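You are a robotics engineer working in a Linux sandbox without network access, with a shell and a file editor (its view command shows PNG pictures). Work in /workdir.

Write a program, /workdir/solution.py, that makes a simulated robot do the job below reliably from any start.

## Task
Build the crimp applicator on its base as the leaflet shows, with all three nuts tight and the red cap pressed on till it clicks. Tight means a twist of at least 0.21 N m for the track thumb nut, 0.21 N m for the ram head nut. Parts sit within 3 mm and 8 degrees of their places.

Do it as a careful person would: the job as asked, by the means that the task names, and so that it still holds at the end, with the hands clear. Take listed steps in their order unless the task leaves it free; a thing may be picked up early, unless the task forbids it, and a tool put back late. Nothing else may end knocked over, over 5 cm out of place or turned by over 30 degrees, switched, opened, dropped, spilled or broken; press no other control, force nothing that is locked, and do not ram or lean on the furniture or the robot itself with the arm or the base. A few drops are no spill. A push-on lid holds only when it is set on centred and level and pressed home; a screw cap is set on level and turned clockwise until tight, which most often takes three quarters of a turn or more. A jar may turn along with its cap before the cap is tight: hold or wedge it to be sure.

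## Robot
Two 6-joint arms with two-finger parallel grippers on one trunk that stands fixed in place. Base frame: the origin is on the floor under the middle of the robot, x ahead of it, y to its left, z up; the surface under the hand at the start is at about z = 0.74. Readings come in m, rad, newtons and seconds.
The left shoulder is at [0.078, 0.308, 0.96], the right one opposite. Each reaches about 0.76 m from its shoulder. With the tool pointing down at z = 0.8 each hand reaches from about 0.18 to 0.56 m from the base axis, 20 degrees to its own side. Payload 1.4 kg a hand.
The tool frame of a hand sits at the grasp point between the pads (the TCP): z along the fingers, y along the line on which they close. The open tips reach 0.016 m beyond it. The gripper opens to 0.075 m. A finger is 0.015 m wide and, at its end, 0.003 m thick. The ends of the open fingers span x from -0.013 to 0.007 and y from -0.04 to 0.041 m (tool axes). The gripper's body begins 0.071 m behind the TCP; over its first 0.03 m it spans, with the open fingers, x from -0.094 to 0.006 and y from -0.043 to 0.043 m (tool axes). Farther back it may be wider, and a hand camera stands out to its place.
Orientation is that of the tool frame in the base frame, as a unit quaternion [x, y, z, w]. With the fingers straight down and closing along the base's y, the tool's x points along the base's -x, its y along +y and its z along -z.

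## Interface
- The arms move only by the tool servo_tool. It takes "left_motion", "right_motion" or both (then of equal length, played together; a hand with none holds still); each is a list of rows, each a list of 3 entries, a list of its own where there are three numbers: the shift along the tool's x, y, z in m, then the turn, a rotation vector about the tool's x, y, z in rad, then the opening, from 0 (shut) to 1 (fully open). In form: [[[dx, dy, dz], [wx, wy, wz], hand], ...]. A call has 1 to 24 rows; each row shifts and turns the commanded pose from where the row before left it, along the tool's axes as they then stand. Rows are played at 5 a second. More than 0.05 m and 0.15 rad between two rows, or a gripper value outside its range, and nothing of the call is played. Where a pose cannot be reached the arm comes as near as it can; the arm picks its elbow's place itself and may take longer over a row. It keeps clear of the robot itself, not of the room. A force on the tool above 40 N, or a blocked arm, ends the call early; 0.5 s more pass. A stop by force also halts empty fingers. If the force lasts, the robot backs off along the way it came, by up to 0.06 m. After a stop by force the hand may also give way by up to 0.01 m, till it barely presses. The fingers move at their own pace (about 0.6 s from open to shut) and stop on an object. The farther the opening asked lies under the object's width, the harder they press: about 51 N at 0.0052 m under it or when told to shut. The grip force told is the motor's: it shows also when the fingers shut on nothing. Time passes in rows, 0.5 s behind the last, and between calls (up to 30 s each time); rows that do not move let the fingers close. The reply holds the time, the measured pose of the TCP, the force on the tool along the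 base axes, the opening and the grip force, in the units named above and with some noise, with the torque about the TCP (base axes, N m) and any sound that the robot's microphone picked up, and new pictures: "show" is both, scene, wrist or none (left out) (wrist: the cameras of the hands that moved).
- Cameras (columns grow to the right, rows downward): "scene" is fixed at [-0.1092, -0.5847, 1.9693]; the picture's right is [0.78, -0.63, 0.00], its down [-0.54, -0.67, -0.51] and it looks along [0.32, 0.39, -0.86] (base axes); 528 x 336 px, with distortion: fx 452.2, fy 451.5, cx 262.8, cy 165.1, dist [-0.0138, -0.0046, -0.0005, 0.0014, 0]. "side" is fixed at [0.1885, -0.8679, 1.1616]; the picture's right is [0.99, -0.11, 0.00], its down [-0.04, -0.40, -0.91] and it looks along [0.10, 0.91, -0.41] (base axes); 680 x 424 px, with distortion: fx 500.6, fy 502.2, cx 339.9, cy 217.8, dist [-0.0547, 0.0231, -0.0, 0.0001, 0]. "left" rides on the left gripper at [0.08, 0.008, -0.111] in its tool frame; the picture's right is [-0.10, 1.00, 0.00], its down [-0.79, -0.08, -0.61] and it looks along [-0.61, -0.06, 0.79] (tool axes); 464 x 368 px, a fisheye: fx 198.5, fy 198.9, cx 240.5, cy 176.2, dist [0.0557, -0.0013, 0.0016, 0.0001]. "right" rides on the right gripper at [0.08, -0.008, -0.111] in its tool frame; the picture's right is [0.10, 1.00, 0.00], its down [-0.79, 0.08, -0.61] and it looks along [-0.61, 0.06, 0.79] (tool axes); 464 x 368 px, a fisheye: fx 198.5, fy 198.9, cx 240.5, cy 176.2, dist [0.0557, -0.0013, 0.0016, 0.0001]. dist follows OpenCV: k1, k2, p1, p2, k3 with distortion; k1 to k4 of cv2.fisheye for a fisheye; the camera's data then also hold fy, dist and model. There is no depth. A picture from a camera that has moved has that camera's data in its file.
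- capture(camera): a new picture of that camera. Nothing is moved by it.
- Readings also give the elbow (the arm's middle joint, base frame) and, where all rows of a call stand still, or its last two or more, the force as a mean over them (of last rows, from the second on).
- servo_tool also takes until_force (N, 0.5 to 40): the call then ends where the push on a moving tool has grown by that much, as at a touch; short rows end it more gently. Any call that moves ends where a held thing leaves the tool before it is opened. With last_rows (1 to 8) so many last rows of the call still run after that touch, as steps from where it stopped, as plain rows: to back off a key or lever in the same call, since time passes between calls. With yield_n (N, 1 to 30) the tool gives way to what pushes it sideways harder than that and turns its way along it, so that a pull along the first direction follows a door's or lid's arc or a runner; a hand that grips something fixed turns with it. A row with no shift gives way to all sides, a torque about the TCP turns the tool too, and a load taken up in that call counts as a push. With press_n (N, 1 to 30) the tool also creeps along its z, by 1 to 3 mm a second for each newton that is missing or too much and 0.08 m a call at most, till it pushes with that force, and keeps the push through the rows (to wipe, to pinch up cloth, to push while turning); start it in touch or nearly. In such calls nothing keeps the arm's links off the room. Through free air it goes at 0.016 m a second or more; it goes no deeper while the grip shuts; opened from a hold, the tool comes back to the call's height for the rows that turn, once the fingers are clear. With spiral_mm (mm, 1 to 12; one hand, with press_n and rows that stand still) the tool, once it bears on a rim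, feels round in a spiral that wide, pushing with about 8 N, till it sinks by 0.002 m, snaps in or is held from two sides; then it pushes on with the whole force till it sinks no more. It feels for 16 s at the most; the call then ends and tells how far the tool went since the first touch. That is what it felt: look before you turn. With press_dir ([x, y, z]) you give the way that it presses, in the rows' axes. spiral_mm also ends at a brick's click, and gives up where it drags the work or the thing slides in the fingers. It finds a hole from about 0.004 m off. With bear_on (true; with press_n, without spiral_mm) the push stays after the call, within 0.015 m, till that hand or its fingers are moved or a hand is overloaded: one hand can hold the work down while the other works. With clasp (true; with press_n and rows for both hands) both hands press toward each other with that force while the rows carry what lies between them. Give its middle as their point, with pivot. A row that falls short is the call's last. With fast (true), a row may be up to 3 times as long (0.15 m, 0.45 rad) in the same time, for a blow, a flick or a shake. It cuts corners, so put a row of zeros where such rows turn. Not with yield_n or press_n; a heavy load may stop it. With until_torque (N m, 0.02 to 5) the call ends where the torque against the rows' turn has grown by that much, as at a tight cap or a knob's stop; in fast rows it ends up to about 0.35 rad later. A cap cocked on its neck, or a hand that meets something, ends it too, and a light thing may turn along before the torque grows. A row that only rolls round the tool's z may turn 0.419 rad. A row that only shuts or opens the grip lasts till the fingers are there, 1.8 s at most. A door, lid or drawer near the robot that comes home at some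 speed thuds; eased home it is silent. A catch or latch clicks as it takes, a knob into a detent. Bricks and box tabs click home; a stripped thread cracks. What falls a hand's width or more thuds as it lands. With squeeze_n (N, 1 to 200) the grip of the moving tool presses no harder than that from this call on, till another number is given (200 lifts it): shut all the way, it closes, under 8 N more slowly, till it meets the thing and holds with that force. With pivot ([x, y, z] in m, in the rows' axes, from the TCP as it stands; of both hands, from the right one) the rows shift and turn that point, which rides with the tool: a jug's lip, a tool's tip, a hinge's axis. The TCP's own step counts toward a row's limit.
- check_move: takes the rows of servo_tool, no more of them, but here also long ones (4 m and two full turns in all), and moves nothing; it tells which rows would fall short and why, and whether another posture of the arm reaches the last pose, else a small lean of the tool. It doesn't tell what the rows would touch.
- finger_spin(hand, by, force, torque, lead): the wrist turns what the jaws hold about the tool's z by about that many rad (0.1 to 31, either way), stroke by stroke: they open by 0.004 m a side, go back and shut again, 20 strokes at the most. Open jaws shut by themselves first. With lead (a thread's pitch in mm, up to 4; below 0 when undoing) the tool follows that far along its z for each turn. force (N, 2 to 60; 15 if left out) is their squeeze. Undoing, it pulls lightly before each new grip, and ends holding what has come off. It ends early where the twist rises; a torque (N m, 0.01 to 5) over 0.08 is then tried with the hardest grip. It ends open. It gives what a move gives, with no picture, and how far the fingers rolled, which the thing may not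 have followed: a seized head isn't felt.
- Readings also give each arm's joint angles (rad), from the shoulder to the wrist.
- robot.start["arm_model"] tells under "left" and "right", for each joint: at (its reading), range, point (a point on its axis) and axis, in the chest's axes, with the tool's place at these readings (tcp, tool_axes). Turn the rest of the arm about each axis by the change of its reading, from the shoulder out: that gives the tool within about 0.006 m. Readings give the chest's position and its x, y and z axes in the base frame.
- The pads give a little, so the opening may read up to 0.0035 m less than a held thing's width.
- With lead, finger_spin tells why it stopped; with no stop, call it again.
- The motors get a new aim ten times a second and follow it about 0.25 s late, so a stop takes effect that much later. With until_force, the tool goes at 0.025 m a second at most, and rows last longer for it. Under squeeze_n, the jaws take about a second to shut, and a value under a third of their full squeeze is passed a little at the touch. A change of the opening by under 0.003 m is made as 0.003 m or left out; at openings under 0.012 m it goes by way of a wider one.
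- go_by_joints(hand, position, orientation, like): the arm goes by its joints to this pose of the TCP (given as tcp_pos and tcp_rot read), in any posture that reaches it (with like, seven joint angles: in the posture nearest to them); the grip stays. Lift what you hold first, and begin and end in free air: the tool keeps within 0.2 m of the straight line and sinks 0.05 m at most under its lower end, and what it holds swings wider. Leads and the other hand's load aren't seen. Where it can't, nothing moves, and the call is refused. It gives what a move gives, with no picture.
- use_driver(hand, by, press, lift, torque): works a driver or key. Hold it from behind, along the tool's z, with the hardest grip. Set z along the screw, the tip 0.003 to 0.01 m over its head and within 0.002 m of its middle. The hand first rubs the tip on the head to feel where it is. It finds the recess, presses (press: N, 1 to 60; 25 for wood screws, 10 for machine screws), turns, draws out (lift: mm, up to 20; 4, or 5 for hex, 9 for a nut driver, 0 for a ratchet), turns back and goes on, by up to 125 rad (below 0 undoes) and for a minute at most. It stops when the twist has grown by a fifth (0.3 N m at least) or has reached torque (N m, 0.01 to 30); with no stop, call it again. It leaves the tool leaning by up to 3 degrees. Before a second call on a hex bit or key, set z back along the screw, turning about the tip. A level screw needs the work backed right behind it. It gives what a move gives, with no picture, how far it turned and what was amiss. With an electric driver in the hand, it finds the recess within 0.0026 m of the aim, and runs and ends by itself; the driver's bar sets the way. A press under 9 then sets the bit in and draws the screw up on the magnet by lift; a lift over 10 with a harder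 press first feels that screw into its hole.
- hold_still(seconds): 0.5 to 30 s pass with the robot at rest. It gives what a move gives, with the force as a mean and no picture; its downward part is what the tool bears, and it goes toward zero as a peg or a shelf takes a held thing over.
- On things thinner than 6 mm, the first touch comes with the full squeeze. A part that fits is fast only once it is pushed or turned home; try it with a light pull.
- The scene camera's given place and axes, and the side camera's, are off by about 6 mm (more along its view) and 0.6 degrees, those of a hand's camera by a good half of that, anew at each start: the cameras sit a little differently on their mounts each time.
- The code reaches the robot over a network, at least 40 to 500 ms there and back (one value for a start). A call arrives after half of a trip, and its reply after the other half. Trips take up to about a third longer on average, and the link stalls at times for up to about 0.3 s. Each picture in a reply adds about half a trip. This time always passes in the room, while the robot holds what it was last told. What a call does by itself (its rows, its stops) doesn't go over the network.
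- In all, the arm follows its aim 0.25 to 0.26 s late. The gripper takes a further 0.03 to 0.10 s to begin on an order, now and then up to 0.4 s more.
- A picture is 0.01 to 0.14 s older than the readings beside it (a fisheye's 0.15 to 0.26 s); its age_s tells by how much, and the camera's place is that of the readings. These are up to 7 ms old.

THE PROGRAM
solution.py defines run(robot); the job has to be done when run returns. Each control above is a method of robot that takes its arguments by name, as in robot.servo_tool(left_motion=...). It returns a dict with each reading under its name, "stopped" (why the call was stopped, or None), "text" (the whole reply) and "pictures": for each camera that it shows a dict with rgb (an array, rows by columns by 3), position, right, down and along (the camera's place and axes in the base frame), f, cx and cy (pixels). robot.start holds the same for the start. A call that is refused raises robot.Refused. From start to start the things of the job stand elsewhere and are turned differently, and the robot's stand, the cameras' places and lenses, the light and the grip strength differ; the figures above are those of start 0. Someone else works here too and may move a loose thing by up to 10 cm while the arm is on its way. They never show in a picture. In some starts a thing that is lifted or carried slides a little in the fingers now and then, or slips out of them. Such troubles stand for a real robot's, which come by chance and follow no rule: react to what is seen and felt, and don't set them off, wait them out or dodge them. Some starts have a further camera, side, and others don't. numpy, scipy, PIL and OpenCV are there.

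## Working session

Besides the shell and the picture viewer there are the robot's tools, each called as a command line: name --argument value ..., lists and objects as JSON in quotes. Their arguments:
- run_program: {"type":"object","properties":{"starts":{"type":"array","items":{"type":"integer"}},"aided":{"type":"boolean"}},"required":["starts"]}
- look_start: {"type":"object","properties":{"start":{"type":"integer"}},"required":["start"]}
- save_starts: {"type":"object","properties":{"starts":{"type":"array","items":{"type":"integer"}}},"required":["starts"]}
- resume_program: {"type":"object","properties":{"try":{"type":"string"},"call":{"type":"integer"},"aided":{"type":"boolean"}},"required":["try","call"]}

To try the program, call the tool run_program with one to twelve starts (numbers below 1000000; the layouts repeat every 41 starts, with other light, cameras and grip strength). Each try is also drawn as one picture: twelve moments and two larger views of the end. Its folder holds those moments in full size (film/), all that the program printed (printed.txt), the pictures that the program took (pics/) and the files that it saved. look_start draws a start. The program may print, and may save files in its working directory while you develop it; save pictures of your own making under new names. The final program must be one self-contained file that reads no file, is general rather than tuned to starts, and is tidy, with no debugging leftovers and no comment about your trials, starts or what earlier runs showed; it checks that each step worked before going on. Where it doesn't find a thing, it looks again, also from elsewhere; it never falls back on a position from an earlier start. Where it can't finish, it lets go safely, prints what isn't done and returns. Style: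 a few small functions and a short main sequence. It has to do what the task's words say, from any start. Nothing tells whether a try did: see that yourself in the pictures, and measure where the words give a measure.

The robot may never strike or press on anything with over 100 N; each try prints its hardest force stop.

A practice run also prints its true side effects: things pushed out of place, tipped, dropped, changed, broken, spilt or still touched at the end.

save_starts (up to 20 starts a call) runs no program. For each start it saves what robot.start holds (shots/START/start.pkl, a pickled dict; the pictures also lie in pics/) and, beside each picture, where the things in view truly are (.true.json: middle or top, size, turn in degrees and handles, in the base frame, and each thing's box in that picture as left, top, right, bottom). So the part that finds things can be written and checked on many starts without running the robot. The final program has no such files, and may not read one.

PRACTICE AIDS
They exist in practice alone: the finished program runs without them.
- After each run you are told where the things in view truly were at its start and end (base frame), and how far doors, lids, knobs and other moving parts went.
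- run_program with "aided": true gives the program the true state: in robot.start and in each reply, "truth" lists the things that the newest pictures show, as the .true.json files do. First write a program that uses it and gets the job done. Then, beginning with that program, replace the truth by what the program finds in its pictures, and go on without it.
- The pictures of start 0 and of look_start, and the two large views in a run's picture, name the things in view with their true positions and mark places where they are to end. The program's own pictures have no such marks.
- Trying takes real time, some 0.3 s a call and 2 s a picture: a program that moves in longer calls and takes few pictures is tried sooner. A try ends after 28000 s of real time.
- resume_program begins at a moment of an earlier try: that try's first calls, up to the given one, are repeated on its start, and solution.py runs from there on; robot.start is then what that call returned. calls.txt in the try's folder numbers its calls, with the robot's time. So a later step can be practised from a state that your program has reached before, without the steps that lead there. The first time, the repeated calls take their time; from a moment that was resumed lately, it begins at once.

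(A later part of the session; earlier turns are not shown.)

View /workdir/v/a.png

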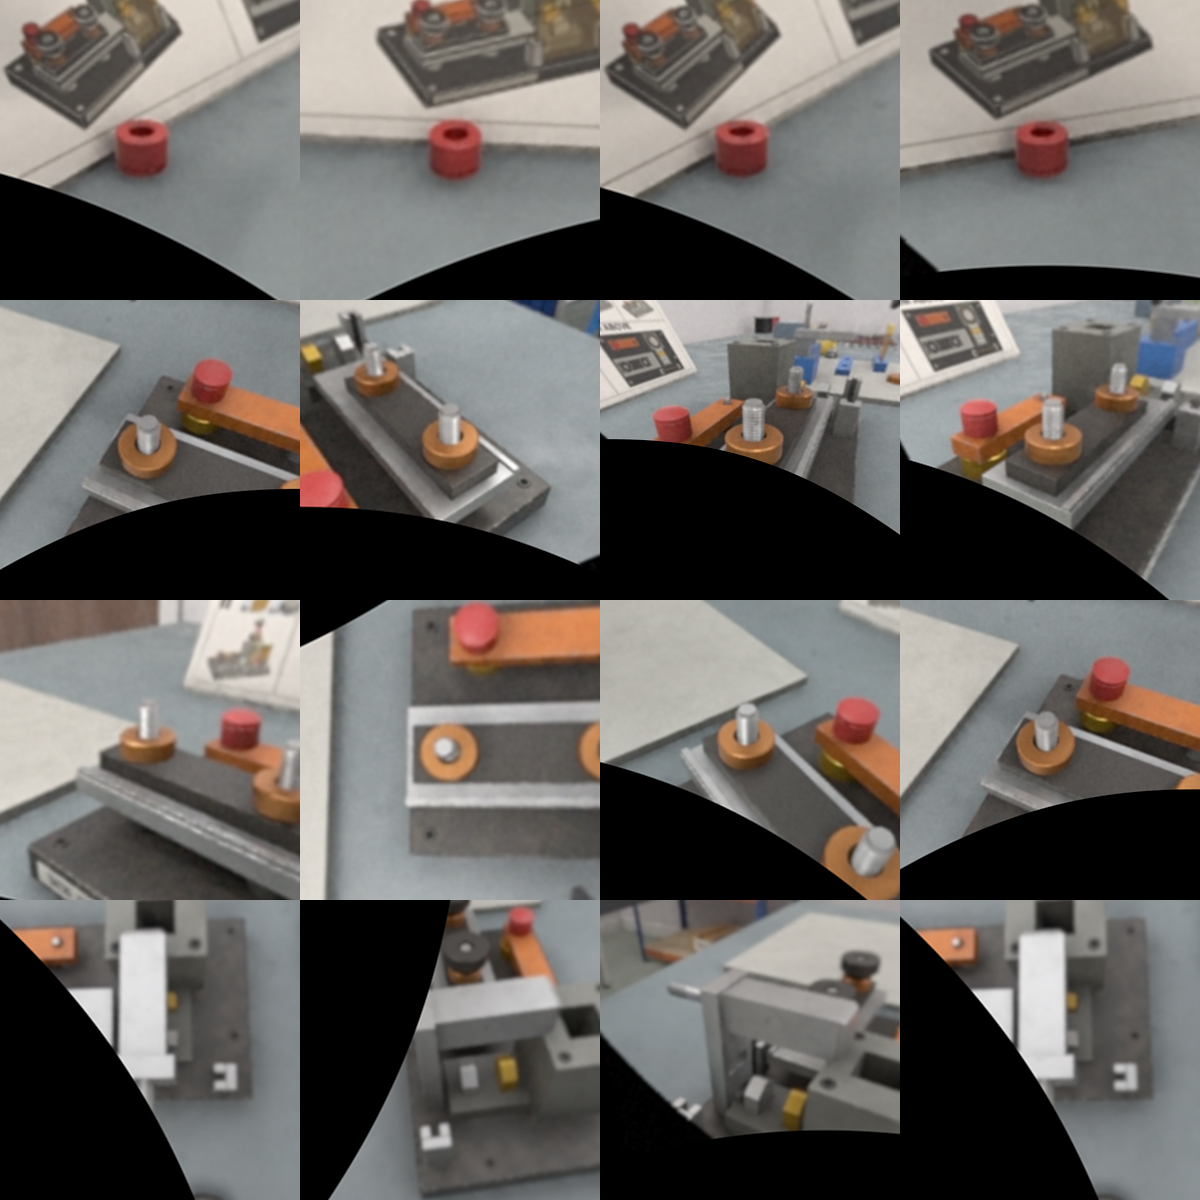

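```bash
cd /workdir; ls; wc -l src/*.py; ls dev | head -120
```

```text
build.py
dev
pics
runs
shots
solution.py
src
src_bak_049
start0
up.py
v
   263 src/a_geometry.py
   222 src/b_models.py
   100 src/c_hand.py
   201 src/d_vision.py
   267 src/e_arm.py
   179 src/f_calibrate.py
   105 src/g_bench.py
   245 src/h_finding.py
   234 src/i_planning.py
   236 src/j_looking.py
    59 src/k_dragging.py
   131 src/l_handling.py
   238 src/m_mounting.py
   102 src/n_screwing.py
    96 src/p_job.py
  2678 total
__pycache__
ba0.py
cam0.py
common3.py
common4.py
core.py
devtools.py
e1.py
e10.py
e11.py
e12.py
e13.py
e14.py
e15.py
e16.py
e17.py
e18.py
e2.py
e3.py
e4.py
e5.py
e6.py
e7.py
e8.py
e9.py
ed.py
fing.py
kin0.py
lib0.py
ls.py
lt.py
m_exp.py
main.py
main_drop.py
parfit.py
pf1.py
pf2.py
pf3.py
pf4.py
pf5.py
pk.py
pv.py
sh.py
src_backup1
sv.py
t1.py
t10.py
t11.py
t12.py
t13.py
t14.py
t15.py
t16.py
t17.py
t18.py
t19.py
t2.py
t20.py
t21.py
t22.py
t23.py
t24.py
t25.py
t26.py
t3.py
t30.py
t31.py
t32.py
t33.py
t34.py
t35.py
t36.py
t37.py
t38.py
t39.py
t4.py
t40.py
t41.py
t42.py
t5.py
t50.py
t51.py
t52.py
t53.py
t54.py
t55.py
t56.py
t57.py
t58.py
t59.py
t6.py
t60.py
t61.py
t62.py
t63.py
t64.py
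t7.py
t8.py
t9.py
trk.py
x1.py
x10.py
x2.py
x3.py
x4.py
x5.py
x6.py
x7.py
x8.py
x9.py
```

```bash
cd /workdir; cat src/a_geometry.py src/b_models.py
```

```text
"""Builds the crimp applicator with two soft arms that see through their hand cameras."""
import contextlib
import copy
import itertools
from dataclasses import dataclass, field
from functools import cached_property, lru_cache

import cv2
import numpy as np
from scipy.ndimage import gaussian_filter
from scipy.optimize import least_squares, milp
from scipy.sparse.csgraph import dijkstra
from scipy.spatial import ConvexHull, cKDTree
from scipy.spatial.transform import Rotation

MM = 1e-3
DEG = np.pi / 180
UP = np.array([0.0, 0.0, 1.0])
TABLE_Z = 0.74


class Trouble(Exception):
    """A step did not work out; it may be tried again."""


class Surprise(Trouble):
    """Things are not where they were seen last."""


# ---------------------------------------------------------------- poses (4 x 4 matrices, or arrays of them)

def pose(position=(0, 0, 0), rotation=np.eye(3)):
    position, rotation = np.asarray(position, float), np.asarray(rotation, float)
    matrix = np.tile(np.eye(4), np.broadcast_shapes(position.shape[:-1], rotation.shape[:-2]) + (1, 1))
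    matrix[..., :3, :3], matrix[..., :3, 3] = rotation, position
    return matrix


def shift(x=0.0, y=0.0, z=0.0):
    return pose(np.stack(np.broadcast_arrays(x, y, z), -1))


def turn(axis, angle):
    angle = np.asarray(angle, float)
    i, j = {"x": (1, 2), "y": (2, 0), "z": (0, 1)}[axis]
    matrix = np.tile(np.eye(4), angle.shape + (1, 1))
    matrix[..., i, i] = matrix[..., j, j] = np.cos(angle)
    matrix[..., j, i], matrix[..., i, j] = np.sin(angle), -np.sin(angle)
    return matrix


def products(*sets):
    """All products of one pose from each set."""
    result = np.eye(4)[None]
    for poses in sets:
        result = (result[:, None] @ np.reshape(poses, (1, -1, 4, 4))).reshape(-1, 4, 4)
    return result


def inverse(matrix):
    return np.linalg.inv(matrix)


def carry(matrix, points):
    origin = matrix[..., None, :3, 3] if matrix.ndim > 2 else matrix[:3, 3]
    return points @ np.swapaxes(matrix[..., :3, :3], -1, -2) + origin


def nudged(matrix, step):
    """The pose after a shift and a turn about its own origin, both along the outer axes."""
    step = np.asarray(step, float)
    return pose(matrix[..., :3, 3] + step[..., :3], Rotation.from_rotvec(step[..., 3:]).as_matrix() @ matrix[..., :3, :3])


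def gap(to, start):
    """The step that nudges one pose to another."""
    twist = Rotation.from_matrix(to[..., :3, :3] @ np.swapaxes(start[..., :3, :3], -1, -2)).as_rotvec()
    return np.concatenate([to[..., :3, 3] - start[..., :3, 3], twist], -1)


def raised(matrix, height):
    return shift(z=height) @ matrix


def norm(vectors):
    return np.sqrt(np.einsum("...i,...i", vectors, np.conj(vectors)).real)


def unit(vectors):
    return vectors / (norm(vectors)[..., None] + 1e-12)


def angle_between(a, b):
    return np.arccos(np.clip(np.sum(unit(a) * unit(b), -1), -1, 1))


def heading(matrix):
    return np.arctan2(matrix[1, 0], matrix[0, 0])


def spread(millimetres, degrees):
    """Standard deviations of a pose."""
    return np.r_[np.broadcast_to(millimetres, 3) * MM, np.broadcast_to(degrees, 3) * DEG]


def swayed(at, frame, spreads):
    """The steps that a pose takes when the frame to which it is fixed strays along and about each of its axes."""
    lever = np.eye(6)
    lever[:3, 3:] = np.cross(np.eye(3), at[:3, 3] - frame[:3, 3]).T
    return lever @ np.kron(np.eye(2), frame[:3, :3]) * spreads


# ---------------------------------------------------------------- shapes (given in mm)

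class Shape:
    """A rigid thing as convex solids, with points along the edges that a camera can see."""
    SPACING = 2.0 * MM
    FACES = 14

    def __init__(self):
        self.planes = np.zeros((0, self.FACES, 4))
        self.corners, self.rods, self.colours, self.creases = [], [], [], []
        self.points, self.tangents = np.zeros((0, 3)), np.zeros((0, 3))

    def add_edge(self, points, tangents):
        self.points = np.vstack([self.points, points])
        self.tangents = np.vstack([self.tangents, unit(tangents)])
        return self

    def line(self, *corners):
        corners = np.array(corners, float) * MM
        for a, b in zip(corners, corners[1:]):
            steps = norm(b - a) / self.SPACING
            count = max(1, round(min(steps, 2 * np.sqrt(steps) + 3)))
            along = (np.arange(count)[:, None] + 0.75) / (count + 0.5)
            self.add_edge(a + along * (b - a), np.tile(b - a, (count, 1)))
        return self

    def circle(self, x, y, radius, z):
        angles = np.linspace(0, 2 * np.pi, max(10, round(2 * np.pi * radius * MM / self.SPACING)), endpoint=False)
        cos, sin = np.cos(angles), np.sin(angles)
        points = np.c_[x + radius * cos, y + radius * sin, np.full(len(cos), z)] * MM
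        return self.add_edge(points, np.c_[-sin, cos, 0 * cos])

    def slot(self, x, y, size_x, size_y, z):
        signs = ((-1, -1), (1, -1), (1, 1), (-1, 1), (-1, -1))
        return self.line(*[(x + a * size_x / 2, y + b * size_y / 2, z) for a, b in signs])

    def solid(self, corners, colour=None, edges=True):
        corners = np.array(corners, float)
        hull = ConvexHull(corners)
        planes = hull.equations[np.unique(hull.equations.round(3) + 0.0, axis=0, return_index=True)[1]]
        padded = np.tile([0, 0, 0, -1.0], (self.FACES, 1))
        padded[:len(planes)] = planes * [1, 1, 1, MM]
        self.planes = np.concatenate([self.planes, padded[None]])
        self.corners.append(corners * MM)
        self.colours.append(colour)
        for face, others in enumerate(hull.neighbors):
            for other in others[others > face]:
                if hull.equations[face, :3] @ hull.equations[other, :3] < 0.98:
                    ends = corners[np.intersect1d(hull.simplices[face], hull.simplices[other])]
                    self.creases.append(ends * MM)
                    if edges:
                        self.line(*ends)
        return self

    def box(self, xs, ys, zs, colour=None, edges=True):
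        return self.solid(list(itertools.product(xs, ys, zs)), colour, edges)

    def rod(self, x, y, radius, zs, colour=None, bore=0):
        angles = np.arange(12) * np.pi / 6
        self.solid([(x + radius * np.cos(a), y + radius * np.sin(a), z) for a in angles for z in zs], colour, False)
        self.rods.append(np.array([x, y, radius, *zs]) * MM)
        for z in zs:
            self.circle(x, y, radius, z)
            if bore:
                self.circle(x, y, bore, z)
        return self

    @cached_property
    def vertices(self):
        return np.vstack(self.corners)

    @cached_property
    def bounds(self):
        return np.array([self.vertices.min(0), self.vertices.max(0)])

    @cached_property
    def probes(self):
        """Points all along the solids' edges, for telling whether two things touch."""
        points = np.vstack([np.linspace(a, b, 2 + int(norm(b - a) / (5 * MM))) for a, b in self.creases])
        return points[np.unique(np.round(points / (2 * MM)), axis=0, return_index=True)[1]]

    def distances(self, points):
        """How far the points are outside the shape; negative inside."""
        return (self.planes[..., :3] @ points.T + self.planes[..., 3:]).max(1).min(0)

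    @cached_property
    def filling(self):
        points = np.random.default_rng(0).uniform(*self.bounds, (1500, 3))
        return points[self.distances(points) < 0][:80]

    def outline(self, eye):
        """Edge points and tangents, with the flanks of the round solids as seen from the eye."""
        points, tangents = [self.points], [self.tangents]
        for x, y, radius, low, high in self.rods:
            offset = eye[:2] - (x, y)
            if norm(offset) > 1.5 * radius:
                count = max(2, round((high - low) / self.SPACING))
                heights = low + (np.arange(count) + 0.5) * (high - low) / count
                for side in (-1, 1):
                    angle = np.arctan2(offset[1], offset[0]) + side * np.arccos(radius / norm(offset))
                    flank = (x + radius * np.cos(angle), y + radius * np.sin(angle))
                    points.append(np.c_[np.tile(flank, (count, 1)), heights])
                    tangents.append(np.tile(UP, (count, 1)))
        return np.vstack(points), np.vstack(tangents)


def placed_planes(things):
    """The faces of all solids of the given (shape, pose) pairs in the room."""
    return np.concatenate([shape.planes @ inverse(at) for shape, at in things] + [np.zeros((0, Shape.FACES, 4))])


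def ray_entries(eye, points, planes, slack=0.0):
    """For each solid and each ray from the eye (or eyes) to a point: the share of the way at which it enters, or inf."""
    start = (planes[..., :3] @ np.atleast_2d(eye).T + planes[..., 3:] + slack).astype(np.float32)
    rate = planes[..., :3].astype(np.float32) @ (points - eye).astype(np.float32).T
    with np.errstate(divide="ignore", invalid="ignore"):
        share = -start / rate
    enter = np.where(rate < 0, share, 0).max(1)
    leave = np.where(rate >= 0, share, np.inf).min(1)
    return np.where(enter < leave, enter, np.inf)


def hidden(eye, points, planes, slack=0.25 * MM):
    return (ray_entries(eye, points, planes, slack) < 1).any(0)


def nearest_solid(shape, relative, points, limit):
    """For each relative pose: how near the points come to the shape's solids, up to the limit."""
    placed = carry(relative.astype(np.float32), points.astype(np.float32))
    rows, columns = np.nonzero(((placed > shape.bounds[0] - limit) & (placed < shape.bounds[1] + limit)).all(-1))
    placed, result = placed[rows, columns], np.full(len(relative), limit)
    for planes, corners in zip(shape.planes, shape.corners):
        near = ((placed > corners.min(0) - limit) & (placed < corners.max(0) + limit)).all(-1)
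        np.minimum.at(result, rows[near], (placed[near] @ planes[:, :3].T + planes[:, 3]).max(-1))
    return result


def clearance(shape, poses, things, limit=15 * MM):
    """For each pose of the shape: how far it stays from the things, up to the limit; negative where it cuts in."""
    result = np.full(len(poses), limit)
    for other, at in things:
        relative = inverse(at) @ poses
        corners = carry(relative, shape.vertices)
        near = ((corners.max(1) > other.bounds[0] - limit) & (corners.min(1) < other.bounds[1] + limit)).all(-1)
        near &= result > -3 * MM
        if near.any():
            distance = nearest_solid(other, relative[near], shape.probes, limit)
            if len(other.probes) < 3000:
                distance = np.minimum(distance, nearest_solid(shape, inverse(relative[near]), other.probes, limit))
            result[near] = np.minimum(result[near], distance)
    return result


# ---------------------------------------------------------------- the things of the job (mm)

STUDS = ((-15, 80), (-15, 20))
PIVOT, STOP_PIN, TOWER = (36, 70), (36, 14), (32, -50)
PLATE_TOP, STUD_TOP, PIVOT_TOP, TOWER_TOP, BLOCK_TOP, CHANNEL_TOP = 17.8, 70, 50, 76, 30, 44
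RAM_TOP, RAM_STUD_TOP = 102, 134


def base_shape():
    base = Shape().box((-60, 60), (-105, 105), (0, PLATE_TOP))
    base.box((10, 56), (-76, -24), (PLATE_TOP, TOWER_TOP)).slot(*TOWER, 20.8, 20.8, TOWER_TOP)
    base.box((-37, 10), (-68, -32), (PLATE_TOP, BLOCK_TOP))
    for x in (-3, -25):
        base.slot(x, -50, 9.1, 19, BLOCK_TOP)
    for side in (-1, 1):
        outer, inner, floor = (-50 + side * y for y in (42, 30.2, 36.6))
        for xs, ys in (((-54.85, -41.15), (outer, floor)), ((-54.85, -50.6), (inner, floor)), ((-45.4, -41.15), (inner, floor))):
            base.box(xs, ys, (PLATE_TOP, CHANNEL_TOP), edges=False)
        rim = [(-54.85, outer), (-54.85, inner), (-50.6, inner), (-50.6, floor),
               (-45.4, floor), (-45.4, inner), (-41.15, inner), (-41.15, outer)]
        for z in (PLATE_TOP, CHANNEL_TOP):
            base.line(*[(x, y, z) for x, y in rim + rim[:1]])
        for x, y in rim[:2] + rim[6:]:
            base.line((x, y, PLATE_TOP), (x, y, CHANNEL_TOP))
    for stud in STUDS:
        base.rod(*stud, 3.9, (PLATE_TOP, STUD_TOP - 0.8))
    base.rod(*PIVOT, 2.8, (PLATE_TOP, PIVOT_TOP))
    return base.rod(*STOP_PIN, 7, (PLATE_TOP, 30)).rod(*STOP_PIN, 2.4, (30, 44))


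BASE = base_shape()
TABLE = Shape().box((-2000, 2000), (-2000, 2000), (-50, 0), edges=False)
LEAFLET = Shape().solid([(x, y, z) for y in (-250, 270) for x, z in ((170, 0), (350, 270), (350, 0))], edges=False)
TRUNK = Shape().box((-80, 172), (-440, 440), (700, 870)).rod(60, 300, 62, (870, 1020)).rod(60, -300, 62, (870, 1020))
# The room that loose parts may take up, and the room of what stands beside the work.
CLUTTER = Shape().box((-300, 170), (-520, 520), (0, 112), edges=False)
NEIGHBOURS = Shape().box((-300, 400), (-900, -520), (0, 70), edges=False)
BOARD_TOP = 8
# The boards have their origins in their middles; these are their usual places beside the base.
LEFT_BOARD, LEFT_PLACE = Shape().box((-135, 135), (-130, 130), (0, BOARD_TOP)), shift(-0.05, 0.28)
RIGHT_BOARD, RIGHT_PLACE = Shape().box((-135, 135), (-132.5, 132.5), (0, BOARD_TOP)), shift(-0.05, -0.2825)


def with_holders(shape):
    return (shape.box((55, 101), (64.5, 110.5), (8, 44), "blue").box((80, 104), (-107.5, 32.5), (8, 42), "blue")
            .box((8, 32), (-101.5, 26.5), (8, 18), "blue").box((-48, -28), (-106.5, -18.5), (8, 24), "blue"))


HOLDERS, RACK = with_holders(Shape()), with_holders(Shape().box(*RIGHT_BOARD.bounds.T / MM))

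ROUND, HALVES = turn("z", np.arange(24) * 15 * DEG), turn("z", [0, np.pi])
UPRIGHT, OVER, ON_SIDE, ON_FACE = np.eye(4), turn("y", np.pi), turn("x", np.pi / 2), turn("y", np.pi / 2)


@dataclass(eq=False)
class Kind:
    """A sort of part: z is up when it sits in its place, and 0 at its underside."""
    name: str
    shape: Shape
    alike: np.ndarray  # the poses in which it looks and works as it does unturned
    rests: tuple       # the ways in which it lies still on a table
    pinches: tuple     # where fingers take it: point, closing axis, width, cost
    lift: float = 30   # how far it is raised to be clear of a holder
    weight: float = 0  # in N, where it is enough to bend the arm
    slop: int = 2      # by how many steps of tilt it may lean when let go of, and still settle as meant
    odd: tuple = ()    # further ways in which it may be found, but is never set down

    @property
    def is_round(self):
        return len(self.alike) >= len(ROUND)

    @property
    def size(self):
        return norm(np.ptp(self.shape.bounds, axis=0))

    @property
    def is_tall(self):
        return self.shape.bounds[1, 2] > 50 * MM

    @property
    def ways(self):
        return *self.rests, *self.odd

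    def stands(self, way):
        """Whether this one of its ways has a tall part on its narrow end."""
        return self.is_tall and self.ways[way] is UPRIGHT

    def centre(self, poses):
        return poses[..., :3, :] @ np.r_[self.shape.bounds.mean(0), 1]

    def lowest(self, poses):
        return carry(poses, self.shape.vertices)[..., 2].min(-1)

    def resting(self, spots, turns):
        """The part's poses when it is turned so and lies with its middle over the spots."""
        middle = self.centre(turns)
        return pose(spots) @ shift(-middle[..., 0], -middle[..., 1], -self.lowest(turns)) @ turns

    def squared(self, at):
        """The same pose of a round part, with its y axis level."""
        return at @ turn("z", np.arctan2(-at[2, 1], -at[2, 0])) if self.is_round else at


def either_way_up(alike, height):
    return products(alike, [UPRIGHT, shift(z=height * MM) @ OVER])


def ring(name, radius, height, colour, rests=(UPRIGHT,)):
    shape = Shape().rod(0, 0, radius, (0.5, height - 0.5), colour, 4.2)
    return Kind(name, shape, either_way_up(ROUND, height), rests, [((0, 0, height / 2), "y", 2 * radius, 0)])


def dial(name, radius, colour):
    shape = Shape().rod(0, 0, radius, (0.9, 9.2), colour, 4.1)
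    return Kind(name, shape, ROUND, (UPRIGHT,), [((0, 0, 5), "y", 2 * radius, 0)])


def nut(name, colour, capped):
    rim = 15.3 if capped else 14.7
    shape = Shape().rod(0, 0, 8.6, (0.4, 6.3), colour).rod(0, 0, 14, (6.3, rim), colour).circle(0, 0, 4.2, 0.4)
    if capped:
        cap = [(r * np.cos(a), r * np.sin(a), z) for a in np.arange(12) * np.pi / 6 for r, z in ((14, rim), (12, 18.8))]
        shape.solid(cap, colour, False).circle(0, 0, 12, 18.8)
    else:
        shape.circle(0, 0, 4.2, rim)
    return Kind(name, shape, ROUND, (UPRIGHT, OVER, ON_FACE), [((0, 0, 10.5), "y", 27.5, 0)], odd=(turn("y", 47.5 * DEG),))


def bar(name, xs, ys, height, colour, holes, alike, weight=0.0):
    shape = Shape().box(xs, ys, (0.15, height - 0.15), colour)
    for (y, radius), z in itertools.product(holes, (0.15, height - 0.15)):
        shape.circle(0, y, radius, z)
    pinches = [((sum(xs) / 2, sum(ys) / 2 + y, height / 2), "x", xs[1] - xs[0], abs(y) / 30) for y in (0, -12, 12)]
    return Kind(name, shape, alike, (UPRIGHT,), pinches, weight=weight)


def anvil(name, colour):
    profile = ((-9, 0.9), (9, 0.9), (-9, 20.7), (9, 20.7), (-1.6, 25.8), (1.6, 25.8))
    shape = Shape().solid([(x, y, z) for x in (-4, 4) for y, z in profile], colour)
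    return Kind(name, shape, HALVES, (UPRIGHT, ON_FACE, ON_SIDE), [((0, 0, 19), "x", 8, 0), ((0, 0, 17), "y", 18, 0.3)], slop=1)


def crimper(name, colour):
    shape = Shape().box((-4.9, 4.9), (-12.9, 12.9), (44.2, 57.8), colour).box((-3.1, 3.1), (-8, 8), (0.5, 44.2), colour)
    return Kind(name, shape, HALVES, (ON_FACE,), [((0, 0, 51), "x", 10, 0), ((0, 0, 51), "y", 26, 0)], 52, 0.5, odd=(UPRIGHT,))


def ram():
    shape = Shape().box((-10, 10), (-10, 10), (1.5, 58), "silver").box((-66, 12), (-13.9, 13.9), (58.2, 67.8), "silver")
    shape.rod(0, 0, 3.7, (67.8, 99), "silver")
    for x, z in itertools.product((-35, -57), (58.2, 67.8)):
        shape.slot(x, 0, 7, 17, z)
    pinches = [((-12, 0, 63), "y", 28, 0), ((-28, 0, 63), "y", 28, 0.5), ((0, 0, 80), "x", 7.5, 3), ((0, 0, 36), "x", 20, 1)]
    return Kind("ram", shape, UPRIGHT[None], (*turn("x", [86 * DEG, -86 * DEG]), turn("y", -45.3 * DEG)), pinches, 55, 3.4, 0)


def guard():
    shape = Shape().box((-2.5, 2.5), (-35.9, 35.9), (58.2, 69.9), "gold").box((-2.1, 2.1), (-35.8, 35.8), (0, 58.2))
    pinches = [((0, y, 63), "x", 5, abs(y) / 30) for y in (0, -12, 12)]
    return Kind("guard", shape, HALVES, (ON_FACE,), pinches, 35, odd=(UPRIGHT,))


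BUSH, WASHER = ring("pivot bush", 12.3, 12, "gold", (UPRIGHT, ON_FACE)), ring("drag washer", 10.9, 8, "orange", (UPRIGHT, ON_FACE))
SPACER = ring("track spacer", 9.9, 16, "silver", (UPRIGHT, ON_FACE))
WIRE_ANVIL, INSULATION_ANVIL = anvil("wire anvil", "gold"), anvil("insulation anvil", "silver")
WIRE_CRIMPER, INSULATION_CRIMPER = crimper("wire crimper", "gold"), crimper("insulation crimper", "silver")
WIRE_DIAL, INSULATION_DIAL = dial("wire dial", 20.85, "black"), dial("insulation dial", 16.4, "orange")
THUMB_NUT, HEAD_NUT = nut("thumb nut", "black", False), nut("head nut", "silver", True)
LEVER = bar("feed lever", (-10, 10), (-38.2, 40.2), 10, "orange", ((28.2, 4.4), (-28.2, 3.36)), either_way_up(UPRIGHT, 10))
TRACK = bar("feed track", (-20, 22), (-72, 50.3), 10, "silver", ((30, 4.3), (-30, 4.3)), UPRIGHT[None], 1.0)
GUIDE = bar("strip guide", (-12, 12), (-46, 46), 8, "black", ((30, 4.4), (-30, 4.4)), either_way_up(HALVES, 8))
CAP = Kind("red cap", Shape().rod(0, 0, 8.9, (0.3, 12.8), "red"), ROUND, (UPRIGHT, ON_FACE), [((0, 0, 7), "y", 18, 0)])
RAM, GUARD = ram(), guard()
NUTS = (THUMB_NUT, HEAD_NUT)
LEFT_KINDS = (BUSH, LEVER, SPACER, CAP, TRACK, GUIDE, WASHER, THUMB_NUT)
# Where parts stand in their holders on the right board.
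HOMES = {kind: shift(*np.array(place) * MM) for kind, place in (
    (RAM, (78, 87.5, 9.8)), (GUARD, (-37.5, -63, 10)), (WIRE_CRIMPER, (92, -2.5, 9.9)), (INSULATION_CRIMPER, (92, -72.5, 9.9)),
    (WIRE_ANVIL, (20, -2.5, 10)), (INSULATION_ANVIL, (20, -72.5, 10)))}


HOVER = 14


@dataclass(eq=False)
class Step:
    """A line of the leaflet: the part, its place on the base, and its underside's height on meeting pin or slot."""
    kind: Kind
    place: tuple
    entry: float
    span: float = 0      # how far from its middle it meets them
    leans: tuple = (0,)  # the angles at which it goes on, for a hand that can't hold it level there

    @property
    def seat(self):
        return shift(*np.array(self.place) * MM)

    @property
    def leanings(self):
        return turn("y", -np.array(self.leans) * DEG)

    @property
    def descent(self):
        return (self.entry + HOVER - self.place[2]) * MM


def on_studs(kind, height):
    return [Step(kind, (*stud, height), STUD_TOP) for stud in STUDS]


STEPS = [Step(BUSH, (*PIVOT, 18), PIVOT_TOP),
         Step(WIRE_ANVIL, (-3, -50, 20), BLOCK_TOP, 9), Step(INSULATION_ANVIL, (-25, -50, 20), BLOCK_TOP, 9),
         Step(LEVER, (36, 42, 30), PIVOT_TOP, 28, (0, 6, 10, 13, 16, 19)), *on_studs(SPACER, 18),
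         Step(CAP, (*PIVOT, 40), PIVOT_TOP), Step(TRACK, (-15, 50, 34), STUD_TOP, 30),
         Step(GUIDE, (-15, 50, 42), STUD_TOP, 30), *on_studs(WASHER, 50), *on_studs(THUMB_NUT, 58),
         Step(RAM, (*TOWER, 34), TOWER_TOP, 10),
         Step(WIRE_CRIMPER, (-3, -50, 58), RAM_TOP, 8), Step(INSULATION_CRIMPER, (-25, -50, 58), RAM_TOP, 8),
         Step(WIRE_DIAL, (*TOWER, 102), RAM_STUD_TOP), Step(INSULATION_DIAL, (*TOWER, 112), RAM_STUD_TOP),
         Step(GUARD, (-48, -50, 18), CHANNEL_TOP, 36), Step(HEAD_NUT, (*TOWER, 122), RAM_STUD_TOP)]
RAM_STEP = next(step for step in STEPS if step.kind is RAM)
```

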